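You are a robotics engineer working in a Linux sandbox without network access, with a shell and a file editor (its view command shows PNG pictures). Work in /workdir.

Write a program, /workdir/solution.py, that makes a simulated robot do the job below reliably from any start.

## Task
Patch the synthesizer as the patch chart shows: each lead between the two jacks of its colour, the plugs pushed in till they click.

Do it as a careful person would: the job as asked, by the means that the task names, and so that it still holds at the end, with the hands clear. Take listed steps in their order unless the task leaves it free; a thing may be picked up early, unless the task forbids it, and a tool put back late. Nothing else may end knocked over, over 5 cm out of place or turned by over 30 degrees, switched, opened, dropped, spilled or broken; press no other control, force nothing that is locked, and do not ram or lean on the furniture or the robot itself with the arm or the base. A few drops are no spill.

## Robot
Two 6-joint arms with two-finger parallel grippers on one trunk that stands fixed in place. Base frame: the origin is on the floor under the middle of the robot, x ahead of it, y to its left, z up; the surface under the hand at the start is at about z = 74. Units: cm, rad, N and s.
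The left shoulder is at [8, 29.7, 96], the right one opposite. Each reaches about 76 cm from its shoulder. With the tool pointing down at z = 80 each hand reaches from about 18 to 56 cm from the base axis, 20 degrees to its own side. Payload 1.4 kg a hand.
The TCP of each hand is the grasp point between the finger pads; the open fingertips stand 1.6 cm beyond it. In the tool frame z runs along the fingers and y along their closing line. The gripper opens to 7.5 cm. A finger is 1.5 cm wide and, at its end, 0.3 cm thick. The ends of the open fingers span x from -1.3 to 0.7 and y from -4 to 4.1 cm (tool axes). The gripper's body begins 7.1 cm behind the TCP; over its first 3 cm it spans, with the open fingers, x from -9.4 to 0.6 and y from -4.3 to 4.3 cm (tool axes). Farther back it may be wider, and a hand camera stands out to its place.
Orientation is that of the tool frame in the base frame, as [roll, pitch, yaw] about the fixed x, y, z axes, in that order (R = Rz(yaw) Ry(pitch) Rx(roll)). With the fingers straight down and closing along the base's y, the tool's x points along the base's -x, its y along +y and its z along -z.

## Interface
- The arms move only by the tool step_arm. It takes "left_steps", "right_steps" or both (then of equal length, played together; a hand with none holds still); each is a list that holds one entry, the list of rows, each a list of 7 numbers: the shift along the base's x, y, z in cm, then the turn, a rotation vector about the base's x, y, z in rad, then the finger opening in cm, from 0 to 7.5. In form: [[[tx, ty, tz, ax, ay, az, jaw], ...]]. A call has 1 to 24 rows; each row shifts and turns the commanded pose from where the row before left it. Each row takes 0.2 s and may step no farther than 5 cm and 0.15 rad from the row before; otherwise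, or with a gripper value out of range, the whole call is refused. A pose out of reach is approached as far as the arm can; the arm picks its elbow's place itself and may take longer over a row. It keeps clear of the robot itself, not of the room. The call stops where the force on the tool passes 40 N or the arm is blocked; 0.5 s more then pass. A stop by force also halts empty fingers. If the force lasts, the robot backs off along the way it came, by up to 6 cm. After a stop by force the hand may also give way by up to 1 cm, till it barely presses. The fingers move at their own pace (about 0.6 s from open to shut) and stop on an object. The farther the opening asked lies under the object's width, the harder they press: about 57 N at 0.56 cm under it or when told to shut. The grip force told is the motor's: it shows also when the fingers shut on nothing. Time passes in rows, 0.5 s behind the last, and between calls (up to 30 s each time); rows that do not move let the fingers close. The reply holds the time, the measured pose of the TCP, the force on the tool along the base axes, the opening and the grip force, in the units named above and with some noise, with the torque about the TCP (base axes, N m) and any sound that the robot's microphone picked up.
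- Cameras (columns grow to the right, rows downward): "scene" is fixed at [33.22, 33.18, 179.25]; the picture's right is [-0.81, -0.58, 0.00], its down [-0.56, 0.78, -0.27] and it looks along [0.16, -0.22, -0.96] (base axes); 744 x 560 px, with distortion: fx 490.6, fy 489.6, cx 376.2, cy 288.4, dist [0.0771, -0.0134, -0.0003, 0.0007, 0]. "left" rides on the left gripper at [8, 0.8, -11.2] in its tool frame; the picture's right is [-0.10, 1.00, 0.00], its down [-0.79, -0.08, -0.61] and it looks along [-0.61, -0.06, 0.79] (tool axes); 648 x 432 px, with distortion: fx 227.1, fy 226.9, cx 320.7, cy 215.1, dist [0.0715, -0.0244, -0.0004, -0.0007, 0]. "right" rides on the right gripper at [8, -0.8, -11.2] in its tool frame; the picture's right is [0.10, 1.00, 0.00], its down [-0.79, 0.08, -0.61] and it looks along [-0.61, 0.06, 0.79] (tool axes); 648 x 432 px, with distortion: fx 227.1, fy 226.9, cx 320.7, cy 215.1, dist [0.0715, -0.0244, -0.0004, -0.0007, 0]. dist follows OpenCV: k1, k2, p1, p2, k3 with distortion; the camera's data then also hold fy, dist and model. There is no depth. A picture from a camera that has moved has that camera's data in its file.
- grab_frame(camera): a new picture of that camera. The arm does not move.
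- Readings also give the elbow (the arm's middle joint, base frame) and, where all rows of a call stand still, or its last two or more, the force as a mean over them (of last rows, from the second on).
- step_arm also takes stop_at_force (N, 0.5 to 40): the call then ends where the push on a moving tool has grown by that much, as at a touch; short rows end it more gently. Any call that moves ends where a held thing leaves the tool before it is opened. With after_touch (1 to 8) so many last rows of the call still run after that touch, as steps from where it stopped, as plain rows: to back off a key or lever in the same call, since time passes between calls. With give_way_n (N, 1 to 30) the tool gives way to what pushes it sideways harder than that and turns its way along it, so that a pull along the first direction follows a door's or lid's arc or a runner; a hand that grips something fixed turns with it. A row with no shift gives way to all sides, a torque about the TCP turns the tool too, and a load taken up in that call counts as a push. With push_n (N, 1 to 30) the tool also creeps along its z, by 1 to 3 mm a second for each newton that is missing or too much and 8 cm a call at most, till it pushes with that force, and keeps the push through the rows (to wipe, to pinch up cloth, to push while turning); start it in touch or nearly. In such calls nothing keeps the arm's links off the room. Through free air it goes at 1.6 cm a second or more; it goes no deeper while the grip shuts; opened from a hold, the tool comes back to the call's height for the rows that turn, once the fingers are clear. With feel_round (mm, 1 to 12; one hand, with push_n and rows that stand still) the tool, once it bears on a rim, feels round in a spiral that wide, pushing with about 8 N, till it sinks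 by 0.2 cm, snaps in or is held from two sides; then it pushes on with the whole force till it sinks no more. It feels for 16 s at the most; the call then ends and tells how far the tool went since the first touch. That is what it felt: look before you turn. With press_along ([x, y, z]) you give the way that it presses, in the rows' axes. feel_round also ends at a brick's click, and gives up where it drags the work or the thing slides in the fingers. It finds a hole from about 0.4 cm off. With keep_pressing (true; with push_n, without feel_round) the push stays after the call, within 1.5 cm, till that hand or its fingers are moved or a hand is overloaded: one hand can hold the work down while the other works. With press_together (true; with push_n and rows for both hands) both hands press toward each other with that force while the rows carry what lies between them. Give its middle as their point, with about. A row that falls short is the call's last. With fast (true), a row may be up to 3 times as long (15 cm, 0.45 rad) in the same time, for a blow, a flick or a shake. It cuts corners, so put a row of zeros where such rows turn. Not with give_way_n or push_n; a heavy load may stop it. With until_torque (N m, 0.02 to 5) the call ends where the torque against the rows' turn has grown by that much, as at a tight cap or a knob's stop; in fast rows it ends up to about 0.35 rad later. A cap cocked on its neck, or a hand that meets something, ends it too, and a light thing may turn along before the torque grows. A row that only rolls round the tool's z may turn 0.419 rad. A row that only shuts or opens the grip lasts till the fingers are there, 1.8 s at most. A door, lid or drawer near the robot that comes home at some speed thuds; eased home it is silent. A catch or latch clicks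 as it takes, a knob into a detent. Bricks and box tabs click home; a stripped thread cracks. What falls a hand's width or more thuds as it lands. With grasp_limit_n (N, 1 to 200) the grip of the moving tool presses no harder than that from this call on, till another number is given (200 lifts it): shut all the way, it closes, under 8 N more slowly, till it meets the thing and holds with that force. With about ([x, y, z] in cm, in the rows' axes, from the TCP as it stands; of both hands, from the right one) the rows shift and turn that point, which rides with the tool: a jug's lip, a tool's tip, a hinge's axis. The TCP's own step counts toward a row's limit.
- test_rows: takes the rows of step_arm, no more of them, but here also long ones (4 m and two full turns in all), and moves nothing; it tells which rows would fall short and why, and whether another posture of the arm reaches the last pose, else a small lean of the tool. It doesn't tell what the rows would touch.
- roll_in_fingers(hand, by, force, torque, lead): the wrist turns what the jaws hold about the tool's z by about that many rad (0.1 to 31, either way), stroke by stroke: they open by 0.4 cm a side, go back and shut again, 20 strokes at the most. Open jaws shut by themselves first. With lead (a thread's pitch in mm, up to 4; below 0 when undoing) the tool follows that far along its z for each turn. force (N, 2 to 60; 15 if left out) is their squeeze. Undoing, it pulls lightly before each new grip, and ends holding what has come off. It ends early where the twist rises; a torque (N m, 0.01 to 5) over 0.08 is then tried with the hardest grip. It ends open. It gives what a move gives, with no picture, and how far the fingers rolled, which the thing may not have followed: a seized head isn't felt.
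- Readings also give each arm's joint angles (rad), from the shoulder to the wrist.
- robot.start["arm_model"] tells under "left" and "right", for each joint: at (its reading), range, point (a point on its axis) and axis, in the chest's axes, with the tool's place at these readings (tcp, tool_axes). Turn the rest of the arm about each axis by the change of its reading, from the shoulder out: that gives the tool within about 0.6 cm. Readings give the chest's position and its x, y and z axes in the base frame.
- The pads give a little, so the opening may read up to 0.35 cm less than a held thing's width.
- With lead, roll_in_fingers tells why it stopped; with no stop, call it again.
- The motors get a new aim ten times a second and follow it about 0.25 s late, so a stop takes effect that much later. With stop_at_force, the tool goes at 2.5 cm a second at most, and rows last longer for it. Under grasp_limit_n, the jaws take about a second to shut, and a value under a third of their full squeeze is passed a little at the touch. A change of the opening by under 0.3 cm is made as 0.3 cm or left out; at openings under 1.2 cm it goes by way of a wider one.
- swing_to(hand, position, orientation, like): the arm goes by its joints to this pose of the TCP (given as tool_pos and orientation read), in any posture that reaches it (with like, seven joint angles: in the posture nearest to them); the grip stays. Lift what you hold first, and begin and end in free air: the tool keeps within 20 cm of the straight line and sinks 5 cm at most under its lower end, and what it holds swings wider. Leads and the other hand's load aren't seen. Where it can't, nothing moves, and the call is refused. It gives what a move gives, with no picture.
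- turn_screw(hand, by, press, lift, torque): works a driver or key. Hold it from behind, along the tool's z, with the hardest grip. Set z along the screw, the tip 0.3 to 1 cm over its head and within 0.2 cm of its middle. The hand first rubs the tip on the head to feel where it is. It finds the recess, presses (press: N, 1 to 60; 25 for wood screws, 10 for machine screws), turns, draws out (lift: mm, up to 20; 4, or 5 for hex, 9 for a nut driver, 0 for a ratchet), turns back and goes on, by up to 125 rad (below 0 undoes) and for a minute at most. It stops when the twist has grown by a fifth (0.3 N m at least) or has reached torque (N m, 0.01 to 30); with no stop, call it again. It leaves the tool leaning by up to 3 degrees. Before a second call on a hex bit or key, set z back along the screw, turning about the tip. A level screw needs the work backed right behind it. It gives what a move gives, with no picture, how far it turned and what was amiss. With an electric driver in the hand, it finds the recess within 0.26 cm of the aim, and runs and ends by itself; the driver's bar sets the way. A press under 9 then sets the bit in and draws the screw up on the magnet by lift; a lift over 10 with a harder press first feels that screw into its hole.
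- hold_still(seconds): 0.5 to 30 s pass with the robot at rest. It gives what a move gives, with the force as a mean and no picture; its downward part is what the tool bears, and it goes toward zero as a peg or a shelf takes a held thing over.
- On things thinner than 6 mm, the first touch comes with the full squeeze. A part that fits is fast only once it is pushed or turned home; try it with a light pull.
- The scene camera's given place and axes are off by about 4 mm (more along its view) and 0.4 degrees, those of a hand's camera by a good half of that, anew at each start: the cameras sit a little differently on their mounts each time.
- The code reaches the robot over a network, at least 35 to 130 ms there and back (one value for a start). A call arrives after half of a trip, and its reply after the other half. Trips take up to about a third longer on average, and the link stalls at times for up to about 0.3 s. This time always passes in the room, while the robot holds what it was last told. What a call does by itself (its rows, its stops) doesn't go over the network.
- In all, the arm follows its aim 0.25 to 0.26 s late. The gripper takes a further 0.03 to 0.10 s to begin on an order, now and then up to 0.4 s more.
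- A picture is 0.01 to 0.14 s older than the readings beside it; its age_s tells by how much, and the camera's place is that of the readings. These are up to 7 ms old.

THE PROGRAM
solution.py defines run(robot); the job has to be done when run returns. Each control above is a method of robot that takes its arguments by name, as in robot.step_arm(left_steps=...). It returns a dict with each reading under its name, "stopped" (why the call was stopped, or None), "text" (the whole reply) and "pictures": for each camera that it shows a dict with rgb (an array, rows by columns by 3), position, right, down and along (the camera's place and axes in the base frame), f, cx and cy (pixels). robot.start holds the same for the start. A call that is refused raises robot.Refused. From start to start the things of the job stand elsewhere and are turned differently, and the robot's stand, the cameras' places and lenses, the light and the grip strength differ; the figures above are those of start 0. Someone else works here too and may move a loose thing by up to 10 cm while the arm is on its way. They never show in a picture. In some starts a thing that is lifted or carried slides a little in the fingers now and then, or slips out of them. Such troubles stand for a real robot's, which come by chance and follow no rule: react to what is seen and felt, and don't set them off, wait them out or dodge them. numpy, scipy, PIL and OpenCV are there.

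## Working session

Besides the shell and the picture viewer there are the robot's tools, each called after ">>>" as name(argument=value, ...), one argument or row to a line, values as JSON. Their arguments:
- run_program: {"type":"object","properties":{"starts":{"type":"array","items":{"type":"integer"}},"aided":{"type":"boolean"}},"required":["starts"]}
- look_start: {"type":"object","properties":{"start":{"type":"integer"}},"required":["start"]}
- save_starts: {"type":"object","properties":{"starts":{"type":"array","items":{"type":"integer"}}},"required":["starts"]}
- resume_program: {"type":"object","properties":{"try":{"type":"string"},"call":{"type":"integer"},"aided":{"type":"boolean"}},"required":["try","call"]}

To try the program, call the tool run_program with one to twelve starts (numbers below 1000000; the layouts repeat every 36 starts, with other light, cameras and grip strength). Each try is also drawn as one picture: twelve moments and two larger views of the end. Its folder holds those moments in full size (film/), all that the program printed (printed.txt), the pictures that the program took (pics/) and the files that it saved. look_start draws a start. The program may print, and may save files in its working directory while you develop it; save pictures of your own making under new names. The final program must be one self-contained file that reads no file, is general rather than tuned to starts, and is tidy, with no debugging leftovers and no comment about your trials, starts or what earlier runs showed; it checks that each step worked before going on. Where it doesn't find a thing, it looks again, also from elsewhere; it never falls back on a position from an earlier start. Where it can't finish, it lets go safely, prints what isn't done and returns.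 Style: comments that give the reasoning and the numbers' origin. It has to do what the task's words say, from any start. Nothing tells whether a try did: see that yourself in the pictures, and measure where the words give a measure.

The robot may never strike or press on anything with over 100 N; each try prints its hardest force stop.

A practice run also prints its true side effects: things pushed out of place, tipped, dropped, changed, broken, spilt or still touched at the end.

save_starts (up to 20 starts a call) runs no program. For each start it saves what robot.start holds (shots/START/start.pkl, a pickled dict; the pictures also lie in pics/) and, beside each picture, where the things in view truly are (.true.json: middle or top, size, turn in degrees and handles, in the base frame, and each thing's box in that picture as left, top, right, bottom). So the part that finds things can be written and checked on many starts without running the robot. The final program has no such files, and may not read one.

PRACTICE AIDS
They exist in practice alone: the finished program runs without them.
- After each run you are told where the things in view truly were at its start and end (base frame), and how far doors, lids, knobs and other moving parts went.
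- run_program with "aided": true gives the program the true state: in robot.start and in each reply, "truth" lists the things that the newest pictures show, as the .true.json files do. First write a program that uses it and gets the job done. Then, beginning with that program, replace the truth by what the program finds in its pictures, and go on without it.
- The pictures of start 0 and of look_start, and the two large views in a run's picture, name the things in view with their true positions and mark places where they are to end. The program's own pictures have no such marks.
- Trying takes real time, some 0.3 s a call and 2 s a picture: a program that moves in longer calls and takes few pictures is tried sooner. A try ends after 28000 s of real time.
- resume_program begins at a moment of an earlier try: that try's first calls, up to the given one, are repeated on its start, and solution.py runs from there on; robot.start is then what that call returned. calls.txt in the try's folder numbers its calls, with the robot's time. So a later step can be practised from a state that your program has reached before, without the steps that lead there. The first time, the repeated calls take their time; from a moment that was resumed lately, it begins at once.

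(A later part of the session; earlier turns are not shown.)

```bash
cd /workdir && cat src/a_*.py src/b_*.py
```

```text
import time

import numpy as np
import cv2
from scipy.optimize import least_squares
from scipy.spatial.transform import Rotation

cv2.setNumThreads(1)
rad = np.radians
log = print
trace = mark = lambda *a: None

# ---------------------------------------------------------------- geometry

UP = np.array([0., 0., 1.])
SIDE = {'left': 1, 'right': -1}
OTHER = {'left': 'right', 'right': 'left'}
TABLE = 74.0
FINGERS_DOWN = np.diag([-1., 1., -1.])


def unit(v):
    v = np.asarray(v, float)
    return v / np.maximum(np.linalg.norm(v, axis=-1, keepdims=True), 1e-9)


def norm(v):
    return float(np.linalg.norm(v))


def turn(v):
    return cv2.Rodrigues(np.asarray(v, float))[0]


def turn_vector(R):
    return Rotation.from_matrix(R).as_rotvec()


def rot_x(a):
    c, s = np.cos(a), np.sin(a)
    return np.array([[1, 0, 0], [0, c, -s], [0, s, c]])


def rot_y(a):
    c, s = np.cos(a), np.sin(a)
    return np.array([[c, 0, s], [0, 1, 0], [-s, 0, c]])


def rot_z(a):
    c, s = np.cos(a), np.sin(a)
    return np.array([[c, -s, 0], [s, c, 0], [0, 0, 1]])


def level(heading):
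    return np.array([np.cos(heading), np.sin(heading), 0.])


def angle(a, b):
    return float(np.arccos(np.clip(unit(a) @ unit(b), -1, 1)))


def tool(heading, lean):
    """Fingers leaning from straight down toward the heading, the camera on the low side."""
    return rot_z(heading) @ rot_y(-lean) @ FINGERS_DOWN


class Pose:
    def __init__(self, p, R):
        self.p, self.R = np.asarray(p, float), R

    def __mul__(self, other):
        return Pose(self.at(other.p), self.R @ other.R)

    def inverse(self):
        return Pose(-self.R.T @ self.p, self.R.T)

    def at(self, local):
        return np.asarray(local, float) @ self.R.T + self.p

    def local(self, point):
        return (np.asarray(point, float) - self.p) @ self.R

    def shifted(self, d):
        return Pose(self.p + d, self.R)

    def nudged(self, x):
        return Pose(self.p + x[:3], turn(x[3:]) @ self.R)

    def to(self, other):
        return np.r_[other.p - self.p, turn_vector(other.R @ self.R.T)]


SAME = Pose(np.zeros(3), np.eye(3))


def placed(R, local, point):
    """The tool pose of orientation R that has its point `local` at `point`."""
    return Pose(point - R @ np.asarray(local, float), R)


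# ---------------------------------------------------------------- the arms
# Link lengths and joint ranges are those of robot.start["arm_model"].

LIMITS = np.array([[-2.58, 3.02], [-1.53, 2.05], [0.45, 3.05],
                   [-1.535, 1.535], [0.04, 3.10], [-2.059, 2.059]])
WRIST_TO_TCP = np.array([4.4, 0., 16.63])


def shoulder(hand):
    return np.array([6., 30. * SIDE[hand], 96.])


def bearing(hand, point):
    d = point - shoulder(hand)
    return float(np.arctan2(d[1], d[0]))


def forward(hand, q):
    """The tool's pose and the points shoulder, elbow, end of forearm, wrist."""
    s = SIDE[hand]
    R = rot_z(-s * q[0])
    top = shoulder(hand) + R @ [2, 0, 0]
    R = R @ rot_y(q[1])
    elbow = top + R @ [0, 0, 26.4]
    R = R @ rot_y(q[2] - np.pi / 2)
    fore = elbow + R @ [24.5, 0, 6]
    R = R @ rot_y(q[3] - np.pi / 2)
    wrist = fore + R @ [0, 0, -7.4]
    R = R @ rot_x(s * (q[4] - np.pi / 2)) @ FINGERS_DOWN @ rot_z(-s * q[5])
    return Pose(wrist + R @ WRIST_TO_TCP, R), np.array([top, elbow, fore, wrist])


def joints(hand, pose):
    """Elbow-up joint angles; out of reach, the elbow comes out beyond its limit."""
    s = SIDE[hand]
    w = pose.p - pose.R @ WRIST_TO_TCP - shoulder(hand)
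    swing = np.arctan2(w[1], w[0])
    R = rot_z(-swing) @ pose.R
    side = np.arcsin(np.clip(R[1, 2], -1, 1))
    pitch = np.arctan2(-R[0, 2], -R[2, 2])
    M = (rot_y(pitch) @ rot_x(side) @ FINGERS_DOWN).T @ R
    u, v = np.hypot(w[0], w[1]) - 2 + 7.4 * np.sin(pitch), w[2] + 7.4 * np.cos(pitch)
    upper, fore = 26.4, np.hypot(24.5, 6)
    bend = np.arccos(np.clip((u * u + v * v - upper ** 2 - fore ** 2) / (2 * upper * fore), -1, 1))
    q2 = np.arctan2(u, v) - np.arctan2(fore * np.sin(bend), upper + fore * np.cos(bend))
    q3 = bend + np.arctan2(6, 24.5)
    return np.array([-s * swing, q2, q3, pitch - q2 - q3 + np.pi, np.pi / 2 + s * side,
                     -s * np.arctan2(M[1, 0], M[0, 0])])


def leeway(q):
    return float(np.minimum(q - LIMITS[:, 0], LIMITS[:, 1] - q).min())


# ---------------------------------------------------------------- pictures

class View:
    """A picture with its camera's model and pose (x right, y down, z along)."""

    def __init__(self, picture, pose=None):
        self.picture = picture
        self.rgb = picture['rgb']
        self.hand = None
        axes = np.array([picture['right'], picture['down'], picture['along']], float).T
        self.pose = pose or Pose(picture['position'], Rotation.from_matrix(axes).as_matrix())
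        self.f = np.array([picture['f'], picture.get('fy', picture['f'])])
        self.c = np.array([picture['cx'], picture['cy']])
        self.dist = np.array(picture.get('dist', np.zeros(5)), float)

    def moved(self, pose):
        view = object.__new__(View)
        view.__dict__.update(self.__dict__, pose=pose)
        return view

    def pixel(self, points):
        d = self.pose.local(points)
        z = np.maximum(d[..., 2], 1e-3)
        x, y = d[..., 0] / z, d[..., 1] / z
        k1, k2, p1, p2, k3 = self.dist
        r = np.minimum(x * x + y * y, 3.)    # the lens model holds only inside the picture
        g = 1 + r * (k1 + r * (k2 + r * k3))
        return np.stack([x * g + 2 * p1 * x * y + p2 * (r + 2 * x * x),
                         y * g + p1 * (r + 2 * y * y) + 2 * p2 * x * y], -1) * self.f + self.c

    def inside(self, uv, border=2):
        h, w = self.rgb.shape[:2]
        return ((uv[..., 0] >= border) & (uv[..., 0] < w - border)
                & (uv[..., 1] >= border) & (uv[..., 1] < h - border))

    def plan(self, frame, corner, size, scale, image=None):
        """The plane z = 0 of a frame as a map: x up, y to the left, from its top left corner."""
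        rows, cols = np.mgrid[:int(round(size[0] * scale)), :int(round(size[1] * scale))]
        local = np.stack([corner[0] - (rows + .5) / scale, corner[1] - (cols + .5) / scale,
                          np.zeros(rows.shape)], -1)
        uv = np.clip(self.pixel(frame.at(local)), -9, 9999).astype(np.float32)
        return cv2.remap(self.rgb if image is None else image, uv[..., 0], uv[..., 1], cv2.INTER_LINEAR)


# ---------------------------------------------------------------- the panel
# Panel frame: origin amid the jacks, x toward the knobs, y to the left. Sizes as measured on
# rectified pictures of the synthesizer: jacks 4.4 by 4.0 cm apart, rings 1.9 cm across.

PANEL_Z = TABLE + 5.1
FAR, NEAR, HALF = 12.0, -7.0, 14.5
MODULES = ['SEQ', 'OSC', 'LFO', 'ENV', 'FILTER', 'AMP']
LABELS = [['PITCH', 'WIDTH', 'SINE', 'GATE', 'CUT', 'IN'],
          ['GATE', 'OUT', 'RAMP', 'OUT', 'IN', 'PAN'],
          ['TICK', 'PITCH', 'SYNC', 'FLIP', 'OUT', 'LEVEL']]
GRID = [(col, row) for row in range(3) for col in range(6)]


def jack_place(jack):
    return np.array([4.0 * (1 - jack[1]), 4.4 * (2.5 - jack[0]), 0.])


def jack_name(jack):
    return f'{MODULES[jack[0]]} {LABELS[jack[1]][jack[0]]}'


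def panel_pose(x, y, yaw, z=PANEL_Z):
    return Pose([x, y, z], rot_z(yaw))


def panel_drawing(scale):
    """The red channel of the panel, its words drawn as bars of their length."""
    k = 40
    image = np.full((int((FAR - NEAR) * k), int(2 * HALF * k)), 55, np.uint8)

    def px(x, y):
        return int(round((HALF - y) * k - .5)), int(round((FAR - x) * k - .5))

    for s in (1, -1):
        cv2.rectangle(image, px(FAR, HALF * s), px(NEAR, 13.4 * s), 120, -1)
    for col, row in GRID:
        x, y, _ = jack_place((col, row))
        word = 0.26 * len(LABELS[row][col])
        cv2.circle(image, px(x, y), int(0.95 * k), 135, -1)
        cv2.circle(image, px(x, y), int(0.35 * k), 25, -1)
        cv2.rectangle(image, px(x - 1.2, y + word), px(x - 1.85, y - word), 150, -1)
        if row == 0:
            word = 0.27 * len(MODULES[col]) + 0.15
            cv2.rectangle(image, px(7.1, y + 2.1), px(5.55, y - 2.1), 215, -1)
            cv2.rectangle(image, px(6.7, y + word), px(5.95, y - word), 165, -1)
            cv2.circle(image, px(10.1, y), int(0.95 * k), 25, -1)
    return cv2.resize(image, None, fx=scale / k, fy=scale / k, interpolation=cv2.INTER_AREA)


def detail(grey, fine, coarse):
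    """Band-passed log brightness, which is the same in any light."""
    g = np.log(grey.astype(np.float32) + 25)
    return cv2.GaussianBlur(g, (0, 0), fine) - cv2.GaussianBlur(g, (0, 0), coarse)


def best_match(image, template):
    """Correlation, row and column of the template's best place; 0 if that lies on the rim."""
    grain = 0.01 * (np.indices(image.shape).sum(0) % 2)    # so that a blank area matches nothing
    m = cv2.matchTemplate(np.float32(image + grain), template, cv2.TM_CCOEFF_NORMED)
    _, score, _, (col, row) = cv2.minMaxLoc(m)
    if not (0 < col < m.shape[1] - 1 and 0 < row < m.shape[0] - 1):
        return 0., row, col

    def vertex(a, b, c):
        return 0.5 * (a - c) / min(a - 2 * b + c, -1e-9)

    return score, row + vertex(*m[row - 1:row + 2, col]), col + vertex(*m[row, col - 1:col + 2])


def search_panel(view):
    """The synthesizer anywhere on the table before the robot: correlation and pose."""
    scale, template = 4, detail(panel_drawing(4), 0.8, 4)
    best = (0., None)
    for yaw in rad(np.arange(-40, 41, 2.)):
        frame = panel_pose(46, 0, yaw)
        image = view.plan(frame, (38, 52), (72, 104), scale)[..., 0]
        score, row, col = best_match(detail(image, 0.6, 4), template)
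        if score > best[0]:
            best = score, Pose(frame.at([38 - row / scale - FAR, 52 - col / scale - HALF, 0]), frame.R)
    return best


def aim_roughly(view, panel):
    """Corrects a hand camera's pose that may be off by up to 9 degrees, on the whole panel."""
    scale = 3
    template = detail(panel_drawing(scale), 0.7, 3)[4 * scale:]    # without the knobs, which stand up
    soft = cv2.GaussianBlur(view.rgb[..., 0], (0, 0), 1)
    best = (-1., view)
    for a in range(-9, 10, 3):
        for b in range(-9, 10, 3):
            for c in range(-9, 10, 3):
                trial = view.moved(view.pose.nudged(np.r_[0, 0, 0, rad([a, b, c])]))
                image = trial.plan(panel, (FAR - 4 + 7, HALF + 7), (15 + 14, 2 * HALF + 14), scale, soft)
                score, row, col = best_match(detail(image, 0.5, 3), template)
                if score > best[0]:
                    shift = panel.R @ [row / scale - 7, col / scale - 7, 0]
                    best = score, trial.moved(trial.pose.shifted(shift))
    return best[1]


DRAWN = detail(panel_drawing(10), 1.0, 12)


def panel_detail(view, panel, border=0):
    """The panel's map at 10 pixels a cm, with what is strongly coloured left blank: the leads."""
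    image = view.plan(panel, (FAR + border, HALF + border), (FAR - NEAR + 2 * border, 2 * HALF + 2 * border), 10)
    # The panel's own colours lie on a line from its blue-grey to the cream of its words.
    chroma = cv2.GaussianBlur(tones(image)[..., 1:], (0, 0), 1) - np.float32(view.grey)
    coloured = np.hypot((chroma @ [0.39, 0.92] - 0.03) / 0.42, chroma @ [0.92, -0.39] / 0.18) > 1
    keep = np.float32(cv2.erode(np.uint8(~coloured & image.any(-1)), np.ones((5, 5)))) + 1e-4
    g = np.log(image[..., 0].astype(np.float32) + 25)
    fine, coarse = (cv2.GaussianBlur(g * keep, (0, 0), s) / cv2.GaussianBlur(keep, (0, 0), s) for s in (0.7, 12))
    return (fine - coarse) * cv2.GaussianBlur(keep, (0, 0), 1)


def ring_drawing():
    r = np.hypot(*np.mgrid[-11:12, -11:12]) / 10
    grey = 52 + 78 * np.clip((0.95 - r) * 10 + .5, 0, 1) - 110 * np.clip((0.35 - r) * 10 + .5, 0, 1)
    return cv2.GaussianBlur(grey.astype(np.float32), (0, 0), 1.0)


# Patches of the panel: their middle, and their size in mm up, down and to either side.
JACKS = [(jack_place(jack), (13, 20, 17)) for jack in GRID]
GAPS = [(np.array([6.3, 4.4 * k, 0]), (13, 13, 20)) for k in range(-2, 3)]
NAMES = [(np.array([6.3, 2.2 * k, 0]), (11, 11, 14)) for k in range(-5, 6)]
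RINGS = [(jack_place(jack), (11, 11, 11)) for jack in GRID]
WORDS = [(jack_place(jack) - [1.6, 0, 0], (6, 7, 15)) for jack in GRID]


def find_marks(view, panel, reach, patches, face):
    """Panel points and their pixels, by patches cut from the panel's face or else by the drawn ring."""
    image, n = panel_detail(view, panel, 2), int(reach * 10)
    points, pixels = [], []
    for place, (up, down, side) in patches:
        r, c = int((FAR - place[0]) * 10), int((HALF - place[1]) * 10)
        template = ring_drawing() if face is None else face[r - up:r + down + 1, c - side:c + side + 1]
        score, row, col = best_match(image[r + 20 - up - n:r + 21 + down + n,
                                           c + 20 - side - n:c + 21 + side + n], template)
        start = np.array([FAR - (r + .5) / 10, HALF - (c + .5) / 10, 0]) if face is None else place
        pixel = view.pixel(panel.at(start - [(row - n) / 10, (col - n) / 10, 0]))
        if score > 0.55 and view.inside(pixel, 6):
            points.append(place)
            pixels.append(pixel)
    return np.array(points), np.array(pixels)


def laid_on(view, panel, points, pixels):
    """The panel shifted and turned on the table so that its points show at these pixels."""
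    def moved(x):
        return panel * panel_pose(*x, 0)

    return moved(least_squares(lambda x: (view.pixel(moved(x).at(points)) - pixels).ravel(), np.zeros(3)).x)


def whole(seen):
    """Whether a fit has jacks in all rows and columns, so that it can't be one jack aside."""
    return seen is not None and len(seen[1]) >= 10 and (np.ptp(seen[1], axis=0)[:2] > [7, 21]).all()


def fit_panel(view, panel, slack, face=None):
    """Refits the camera's pose to the panel; slack is its doubt in cm and rad. Till the panel's own
    face is known, the drawing serves, and last the rings alone, as the drawn words are inexact.
    Gives the refitted view and the marks that agree with it, or None."""
    weight = 0.3 / np.repeat(slack, 3)
    x = np.zeros(6)
    stages = [(1.4, JACKS + GAPS, DRAWN), (0.8, JACKS + GAPS, DRAWN), (0.4, RINGS, None)]
    if face is not None:
        stages = [(1.4, JACKS + NAMES, face), (0.7, JACKS + NAMES, face), (0.4, RINGS + WORDS + NAMES, face)]
    for stage in stages:
        points, pixels = find_marks(view.moved(view.pose.nudged(x)), panel, *stage)
        if len(points) < 4:
            return None

        def misfit(x):
            return np.r_[(view.moved(view.pose.nudged(x)).pixel(panel.at(points)) - pixels).ravel(), x * weight]

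        for loss in ('soft_l1', 'cauchy'):
            x = least_squares(misfit, x, loss=loss, f_scale=0.7, x_scale=np.repeat(slack, 3), max_nfev=30).x
    good = np.linalg.norm(misfit(x)[:-6].reshape(-1, 2), axis=1) < 1
    return (view.moved(view.pose.nudged(x)), points[good], pixels[good]) if good.sum() >= 4 else None
```

```bash
cd /workdir && cat src/c_*.py src/d_*.py
```

```text
# ---------------------------------------------------------------- plugs in pictures
# Measured on close pictures: a pin 3 cm long and 0.6 thick, a barrel 3 cm long and 1.4 thick,
# then a tapered sleeve of 1.2 cm.

PIN_LENGTH, TO_MIDDLE, BARREL_RADIUS = 3.0, 4.5, 0.7

# Each lead's chroma (red against green, yellow against blue, in log units) beside the table's.
HUES = {'red': (0.67, 0.46), 'orange': (0.40, 0.74), 'yellow': (0.12, 0.87), 'green': (-0.39, 0.17),
        'blue': (-0.23, -0.60), 'purple': (0.27, -0.37), 'pink': (0.33, 0.02), 'white': (0.03, 0.04)}
TO_TONES = np.array([[1, 1, 1], [1, -1, 0], [1, 1, -2]]) / np.array([[3], [2 ** .5], [6 ** .5]])


class Plug:
    """A plug by the middle of its barrel and the way that its pin points."""

    def __init__(self, middle, way):
        self.middle, self.way = np.asarray(middle, float), unit(way)

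    @property
    def tip(self):
        return self.middle + TO_MIDDLE * self.way

    @property
    def cable_end(self):
        return self.middle - 2.7 * self.way

    def under(self, pose):
        return Plug(pose.at(self.middle), pose.R @ self.way)

    def frame(self, side):
        """Origin at the tip, z along the pin, y as near as may be to `side`."""
        x = unit(np.cross(side, self.way))
        return Pose(self.tip, np.array([x, np.cross(self.way, x), self.way]).T)


def tones(rgb):
    """Log brightness and chroma."""
    return cv2.transform(np.log(rgb.astype(np.float32) + 10), TO_TONES)


def hue_of(chroma):
    return min(HUES, key=lambda name: norm(chroma - HUES[name]))


def likeness(tone, colour, ground, strict):
    """From 0 to 1, how much pixels look like the lead; ground is the tone of what lies behind."""
    chroma, hue = tone[..., 1:], np.array(HUES[colour], np.float32)
    if colour == 'white':
        pale = np.clip(2 - np.linalg.norm(chroma - hue, axis=-1) / (0.13 if strict else 0.2), 0, 1)
        return pale * np.clip((tone[..., 0] - ground) / 0.25, 0, 1)
    along = chroma @ hue / (hue @ hue)
    aside = np.abs(chroma @ np.array([-hue[1], hue[0]]) / (hue @ hue)) / np.maximum(along, 0.1)
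    return np.clip(along / 0.3 - 1, 0, 1) * np.clip(2 - aside / (0.25 if strict else 0.45), 0, 1)


def probe_weights():
    """Points of a plug's outline and inside as mixes of the pixels of three places on its axis
    (0.3, 3 and 6 cm from the tip) and of steps of 1 cm aside, ahead and ahead as foreshortened."""
    def mix(s, aside=0., ahead=0., bulge=0., place=1.):
        t = (s - 0.3) / 2.7 if s < 3 else (s - 3) / 3
        share = [1 - t, t, 0] if s < 3 else [0, 1 - t, t]
        return np.outer([place, aside, ahead, bulge], share).ravel()

    rim = [(0.3, 0, 0.3, 0, 0, 1)] * 2    # from the tip, aside, ahead, bulge, normal aside, normal ahead
    for k in (1, -1):
        rim += [(0.3, 0.21 * k, 0.21, 0, 0.7 * k, 0.7)]
        rim += [(s, 0.3 * k, 0, 0, k, 0) for s in (0.5, 1., 1.5, 2.1)]
        rim += [(3., a * k, 0, (0.49 - a * a) ** .5, 0.2 * k, 1) for a in (0.42, 0.52)]
        rim += [(s, 0.7 * k, 0, 0, k, 0) for s in (3.2, 3.6, 4.1, 4.6, 5.2, 5.8)]
        rim += [(6., a * k, 0, -(0.49 - a * a) ** .5, 0.2 * k, -1) for a in (0.52, 0.58)]
        rim += [(7., 0.32 * k, 0, 0, k, 0)]
    fill = [(s, a, 1) for s in (3.3, 4.1, 4.9, 5.7) for a in (-0.45, 0, 0.45)] + [(6.7, 0, 1), (7.3, 0, 1)]
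    fill += [(s, a, -1) for s in (3.3, 4.5, 5.7) for a in (-1.05, 1.05)]
    fill += [(s, 0, -2) for s in (0.6, 1.2, 1.8)] + [(7.2, a, -1) for a in (-0.7, 0.7)]
    return (np.array([r[0] for r in rim]), np.array([mix(*r[:4]) for r in rim]),
            np.array([mix(r[0], r[4], r[5], place=0) for r in rim]),
            np.array([f[0] for f in fill]), np.array([mix(*f[:2]) for f in fill]), np.array([f[2] for f in fill]))


RIM_AT, RIM, RIM_NORMAL, FILL_AT, FILL, FILL_SIGN = probe_weights()


def probe(image, uv):
    uv = np.clip(uv, -9, 9999).astype(np.float32)
    return cv2.remap(image, uv[..., 0], uv[..., 1], cv2.INTER_LINEAR, borderMode=cv2.BORDER_REPLICATE)


class Sight:
    """Rates poses of a plug on one picture, by the edges along its outline and by its colour."""
    rim = fill = slice(None)    # the probes in use
    full_edge = 0.7             # the contrast from which an edge counts in full

    def __init__(self, view, colour, near, strict=False):
        self.view = view
        self.scale = view.f[0] / max(view.pose.local(near)[2], 3)
        self.tone = tones(cv2.GaussianBlur(view.rgb, (0, 0), 0.6)) - np.float32([0, *view.grey])
        self.sharp = self.tone * np.float32([1, 1.3, 1.3])
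        self.soft = cv2.GaussianBlur(self.sharp, (0, 0), max(0.6, 0.12 * self.scale))
        ring = near + 3 * np.array([view.pose.R @ level(a) for a in np.arange(0, 6.2, 0.1)])
        self.around = probe(self.tone, view.pixel(ring[None]))[0]
        self.like = likeness(self.tone, colour, np.percentile(self.around[:, 0], 60), strict).astype(np.float32)

    def anchors(self, middles, ways):
        axis = middles[:, None] + ways[:, None] * (TO_MIDDLE - np.array([0.3, 3., 6.]))[:, None]
        ray = unit(axis - self.view.pose.p)
        aside = unit(np.cross(ways[:, None], ray))
        at, right, ahead = self.view.pixel(np.stack([axis, axis + 0.5 * aside, axis + 0.5 * np.cross(ray, aside)]))
        slant = np.abs((ray * ways[:, None]).sum(-1, keepdims=True))
        return np.concatenate([at, 2 * (right - at), 2 * (ahead - at), 2 * (ahead - at) * slant], 1)

    def edges(self, anchors, fine):
        reach = max(0.9 / self.scale, 0.07) if fine else max(1.2 / self.scale, 0.2)
        image = self.sharp if fine else self.soft
        inner, outer = (probe(image, (RIM + k * reach * RIM_NORMAL)[self.rim] @ anchors) for k in (-1, 1))
        return np.sqrt(0.7 * np.minimum(np.linalg.norm(inner - outer, axis=-1) / self.full_edge, 1))

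    def rate(self, middles, ways, fine=True):
        anchors, sign = self.anchors(middles, ways), FILL_SIGN[self.fill]
        colour = probe(self.like, FILL[self.fill] @ anchors) @ (sign / (sign > 0).sum())
        return self.edges(anchors, fine).mean(1) + 0.5 * colour

    def chroma(self, plug):
        uv = FILL[FILL_SIGN > 0] @ self.anchors(plug.middle[None], plug.way[None])
        return np.median(probe(self.tone, uv)[0, :, 1:], 0)


class HeldSight(Sight):
    """For a plug between fingers; `shown` is the stretch, in cm from its tip, that they leave free."""

    def __init__(self, view, colour, near, shown):
        super().__init__(view, colour, near)
        self.rim = (RIM_AT >= shown[0]) & (RIM_AT <= shown[1])
        self.fill = (FILL_AT >= shown[0]) & (FILL_AT <= shown[1])
        self.own = self.like
        if colour == 'white':
            # Its shaded side is a grey with faint edges: lighter than the fingers, unlike the wall.
            light = self.around[:, 0] > np.percentile(self.around[:, 0], 70) - 0.4
            apart = self.tone - np.median(self.around[light], 0)
            self.own, self.full_edge = np.clip(apart[..., 0] / 0.2 + 4.5, 0, 1), 0.25
            self.like = self.own * np.clip(np.linalg.norm(apart * np.float32([1, 2, 2]), axis=-1) / 0.15 - 0.3, 0, 1)

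    def edges(self, anchors, fine):
        """The barrel's edges count only with its colour inside them, lest they cling to a finger's."""
        own = probe(self.own, (RIM - (0.15 if fine else 0.2) * RIM_NORMAL)[self.rim] @ anchors)
        return super().edges(anchors, fine) * np.where(RIM_AT[self.rim] < PIN_LENGTH, 1, 0.2 + 0.8 * own)


def doubts(shift, lean, shift_axes=np.eye(3), lean_axes=np.eye(3)):
    """Standard deviations of a plug's middle (cm) and of its way (rad) along the columns of the axes."""
    return np.block([[shift_axes * shift, np.zeros((3, 3))], [np.zeros((3, 3)), lean_axes * lean]])


def ray_axes(view, point):
    """Axes of which the third runs from the camera to the point."""
    return Plug(point, point - view.pose.p).frame(view.pose.R[:, 0]).R


def fit_plug(sights, guess, doubt, tries=5000):
    """The plug's pose that suits all sights and the guess best, and its mean rating. Many poses
    are drawn round the guess; the best are then mixed, which follows the long ridge in depth."""
    rng = np.random.default_rng(0)

    def poses(z):
        x = z @ doubt.T
        return guess.middle + x[:, :3], unit(guess.way + x[:, 3:])

    def merit(z, fine):
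        return sum(sight.rate(*poses(z), fine) for sight in sights) - 0.006 * (z ** 2).sum(1)

    z = rng.normal(size=(tries, 6)) * 1.2
    jitter = np.array([0.3] * 3 + [0.1] * 3) / np.maximum(np.linalg.norm(doubt, axis=0), [0.3] * 3 + [0.1] * 3)
    for k in range(16):
        best = z[np.argsort(-merit(z, k > 4))[:40 if k < 6 else 20]]
        a, b, c = best[rng.integers(len(best), size=(3, 400))]
        z = np.vstack([best, a + (b - c) * rng.uniform(0, 0.9, (400, 1))
                       + rng.normal(size=(400, 6)) * jitter * 0.75 ** k])
    middle, way = poses(best[:5].mean(0, keepdims=True))
    return Plug(middle[0], way[0]), float(np.mean([sight.rate(middle, way)[0] for sight in sights]))


# ---------------------------------------------------------------- the chart
# Chart frame: origin amid the card's lower edge, x up the card, y to the left. As measured on
# rectified pictures, the card is 30 by 42 cm, leans at 60 degrees and draws the jacks as discs
# of 2 cm, 6.52 by 4.45 cm apart.

CARD_TOP, CARD_HALF, CARD_LEAN = 30., 21., rad(60)


def disc_place(jack):
    return np.array([17.1 + 4.45 * (1 - jack[1]), 6.52 * (2.5 - jack[0]), 0.])


def chart_drawing(scale):
    """The card without its colours: a grey field in columns, the discs' rims and holes, the key."""
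    k = 20
    image = np.full((int((CARD_TOP + 2) * k), int((2 * CARD_HALF + 2) * k)), 125, np.uint8)

    def box(x0, x1, y0, y1, grey):
        cv2.rectangle(image, px(x0, y0), px(x1, y1), grey, -1)

    def px(x, y):
        return int(round((CARD_HALF + 1 - y) * k - .5)), int(round((CARD_TOP + 1 - x) * k - .5))

    box(0, CARD_TOP, -CARD_HALF, CARD_HALF, 200)
    box(27.6, 29.4, -7.8, 19.6, 110)
    box(8.9, 27.1, -19.7, 19.7, 160)
    for x in (1.7, 3.6, 5.45, 7.3):
        for y in (18.85, -1.25):
            box(x - 0.7, x + 0.7, y - 1, y + 1, 100)
            box(x - 0.45, x + 0.45, y - 15, y - 1.5, 120)
    for col, row in GRID:
        x, y, _ = disc_place((col, row))
        word = 0.3 * len(LABELS[row][col])
        cv2.circle(image, px(x, y), k, 100, -1)
        cv2.circle(image, px(x, y), int(0.35 * k), 40, -1)
        box(x - 1.95, x - 1.3, y - word, y + word, 110)
        if row == 0:
            box(24.9, 26.1, y - 2.1, y + 2.1, 100)
    return cv2.resize(image, None, fx=scale / k, fy=scale / k, interpolation=cv2.INTER_AREA)


def search_chart(view, panel):
    """The chart behind the synthesizer: correlation and pose."""
    grey = cv2.GaussianBlur(cv2.cvtColor(view.rgb, cv2.COLOR_RGB2GRAY), (0, 0), 0.7)

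    def trial(foot, yaw, scale, template):
        frame = Pose(foot, rot_z(yaw) @ rot_y(-CARD_LEAN))
        image = view.plan(frame, (CARD_TOP + 3.5, CARD_HALF + 21), (CARD_TOP + 7, 2 * CARD_HALF + 42), scale, grey)
        score, row, col = best_match(detail(image, 0.6, 1.5 * scale), template)
        return score, yaw, Pose(frame.at([2.5 - row / scale, 20 - col / scale, 0]), frame.R)

    template = detail(chart_drawing(2), 0.7, 3)
    best = max((trial([x, panel.p[1], TABLE], yaw, 2, template) for x in np.arange(panel.p[0] + 10, 82, 2)
                for yaw in rad(np.arange(-32, 33, 4))), key=lambda found: found[0])
    template = detail(chart_drawing(4), 0.8, 6)
    for step in (1, 0.5, 0.25):
        _, yaw, pose = best
        best = max((trial([pose.p[0] + dx * step, pose.p[1], TABLE], yaw + rad(dy) * step, 4, template)
                    for dx in (-1, 0, 1) for dy in (-2, 0, 2)), key=lambda found: found[0])
    return best[0], best[2]


def read_chart(view, chart):
    """{colour: its two jacks}, or None unless each colour on the card marks just two discs."""
    tone = tones(view.rgb)
    ring = np.array([0.62 * level(a) for a in np.arange(16) * np.pi / 8])
    marked = {}
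    for jack in GRID:
        uv = view.pixel(chart.at(disc_place(jack) + np.vstack([ring, 2.6 * ring])))
        if not view.inside(uv).all():
            return None
        inner, outer = probe(tone, uv[None])[0].reshape(2, -1, 3)
        # The grey field round a disc is its white balance; unused discs are grey, too.
        disc = np.median(inner, 0) - np.percentile(outer, [70, 50, 50], axis=0).diagonal()
        colour = hue_of(disc[1:] + HUES['white'])
        if colour != 'white' or disc[0] > 0.045:
            marked.setdefault(colour, []).append(jack)
    return marked if marked and all(len(jacks) == 2 for jacks in marked.values()) else None


# ---------------------------------------------------------------- leads on the table

LYING = TABLE + BARREL_RADIUS


def table_chroma(view, panel):
    """The chroma of the bare table beside the synthesizer: the camera's white balance."""
    x, y = np.mgrid[-14:16:0.5, -30:30:0.5]
    beside = (np.abs(y) > HALF + 1) | (x < NEAR - 1)
    uv = view.pixel(panel.at(np.stack([x[beside], y[beside], np.full(beside.sum(), TABLE - PANEL_Z)], -1)))
    tone = probe(tones(cv2.GaussianBlur(view.rgb, (0, 0), 1)), uv[view.inside(uv)][None])[0]
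    tone = tone[tone[:, 0] > np.percentile(tone[:, 0], 60) - 0.5]    # not the fingers, not the floor
    return np.median(tone[:, 1:], 0)


def finger_corners(jaw, side):
    """One finger's corners in the tool frame, from the robot's description and its outline in pictures."""
    return np.array([[x, side * (jaw / 2 + y), z] for z, thick, wide in ((1.6, 0.3, -0.5), (-6.4, 3., -9.4))
                     for x in (0.65, wide) for y in (0, thick)])


def outlines(view, panel, chart):
    """A mask of the pixels that the synthesizer, the chart and the camera's own gripper take up."""
    mask = np.zeros(view.rgb.shape[:2], np.uint8)
    bodies = [panel.at([[x, y, z] for x in (NEAR, FAR) for y in (-HALF, HALF) for z in (0, TABLE - PANEL_Z)]),
              chart.at([[x, y * (CARD_HALF + 1.5), 0] for x in (-1, CARD_TOP + 1) for y in (-1, 1)])]
    if view.hand:
        plate = [[x, y, z] for x in (0.6, -9.4) for y in (-5, 5) for z in (-6.4, -12)]
        bodies += [view.tool.at(part) for part in (finger_corners(view.jaw, 1), finger_corners(view.jaw, -1), plate)]
    for corners in bodies:
        edges = np.array([a + (b - a) * t for a in corners for b in corners for t in (0, 0.17, 0.33, 0.5)])
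        edges = edges[view.pose.local(edges)[:, 2] > 3]
        if len(edges):
            cv2.fillConvexPoly(mask, cv2.convexHull(np.int32(view.pixel(edges))), 1)
    return mask


def lying_plugs(view, colour, centre, size, hidden, height=LYING):
    """Plugs of that colour that lie level within a square round the centre: (rating, plug), best first."""
    scale, corner = 4, centre[:2] + size / 2
    ground = Pose([0, 0, height], np.eye(3))
    soft = cv2.GaussianBlur(view.rgb, (0, 0), 0.6)
    tone = tones(view.plan(ground, corner, (size, size), scale, soft)) - np.float32([0, *view.grey])
    around = cv2.medianBlur(np.uint8(np.clip(tone * 40 + [0, 128, 128], 0, 255)), 21)
    around = (around.astype(np.float32) - np.float32([0, 128, 128])) / 40
    like = likeness(tone, colour, around[..., 0], True).astype(np.float32)
    blob = cv2.GaussianBlur(like, (0, 0), 0.45 * scale) - cv2.GaussianBlur(like, (0, 0), 1.5 * scale)
    blob *= view.plan(ground, corner, (size, size), scale, 1 - hidden)
    rows, cols = np.nonzero((blob == cv2.dilate(blob, np.ones((7, 7)))) & (blob > 0.25))
    found = []
    for k in np.argsort(-blob[rows, cols])[:10]:
        spot = np.r_[corner - (np.array([rows[k], cols[k]]) + .5) / scale, height]
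        if any(norm(spot - plug.middle) < 1.9 for _, plug in found):
            continue
        sight = Sight(view, colour, spot, strict=True)
        ways = np.repeat([level(a) for a in np.arange(32) * np.pi / 16], 9, 0)
        middles = spot + ways * np.tile(np.linspace(-1.6, 1.6, 9), 32)[:, None]
        rough = sight.rate(middles, ways, False)
        if rough.max() < 0.6:
            continue
        first = np.argmax(rough)
        opposite = np.argmax(rough - 9 * (ways @ ways[first] > -0.8))
        plug, rating = max((fit_plug([sight], Plug(middles[n], ways[n]), doubts([0.4, 0.4, 0], [0.2, 0.2, 0]), 300)
                            for n in (first, opposite)), key=lambda fit: fit[1])
        # A plug has one even ground on both sides; floorboards and cardboard have a colour, the table none.
        aside = np.cross(UP, plug.way)
        beside = np.array([[plug.middle + plug.way * a + aside * b for a in range(-2, 6) for b in (-1.5, 1.5)]])
        apart = np.abs(probe(sight.tone, view.pixel(beside))[0] - around[rows[k], cols[k]]) / [0.35, 0.12, 0.12]
        rating -= 0.5 * (apart.max(1) > 1).mean() + np.clip(norm(around[rows[k], cols[k], 1:]) - 0.15, 0, 0.2)
        ends = view.pixel(np.array([plug.middle + plug.way * a for a in (-2.5, 0, 3)]))
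        if hue_of(sight.chroma(plug)) == colour and view.inside(ends).all() and not probe(hidden, ends[None]).any():
            found.append((rating, plug))
    return sorted(found, key=lambda pair: -pair[0])


def standing(view, colour, spot):
    """From 0 to 1, how clearly the barrel of a plug that is home shows just above the spot."""
    aside = unit(np.cross(UP, spot - view.pose.p))
    uv = view.pixel(np.array([[spot + up * UP + 0.35 * k * aside for up in (0.4, 1, 1.6) for k in (-1, 0, 1)]]))
    tone = tones(view.rgb) - np.float32([0, *view.grey])
    around = probe(tone, view.pixel(np.array([[spot + 2.2 * level(a) for a in np.arange(0, 6.2, 0.2)]])))
    like = likeness(probe(tone, uv), colour, np.percentile(around[0, :, 0], 20) + 0.3, False)
    return float(np.sort(like[0] * view.inside(uv[0]))[:5].mean())
```

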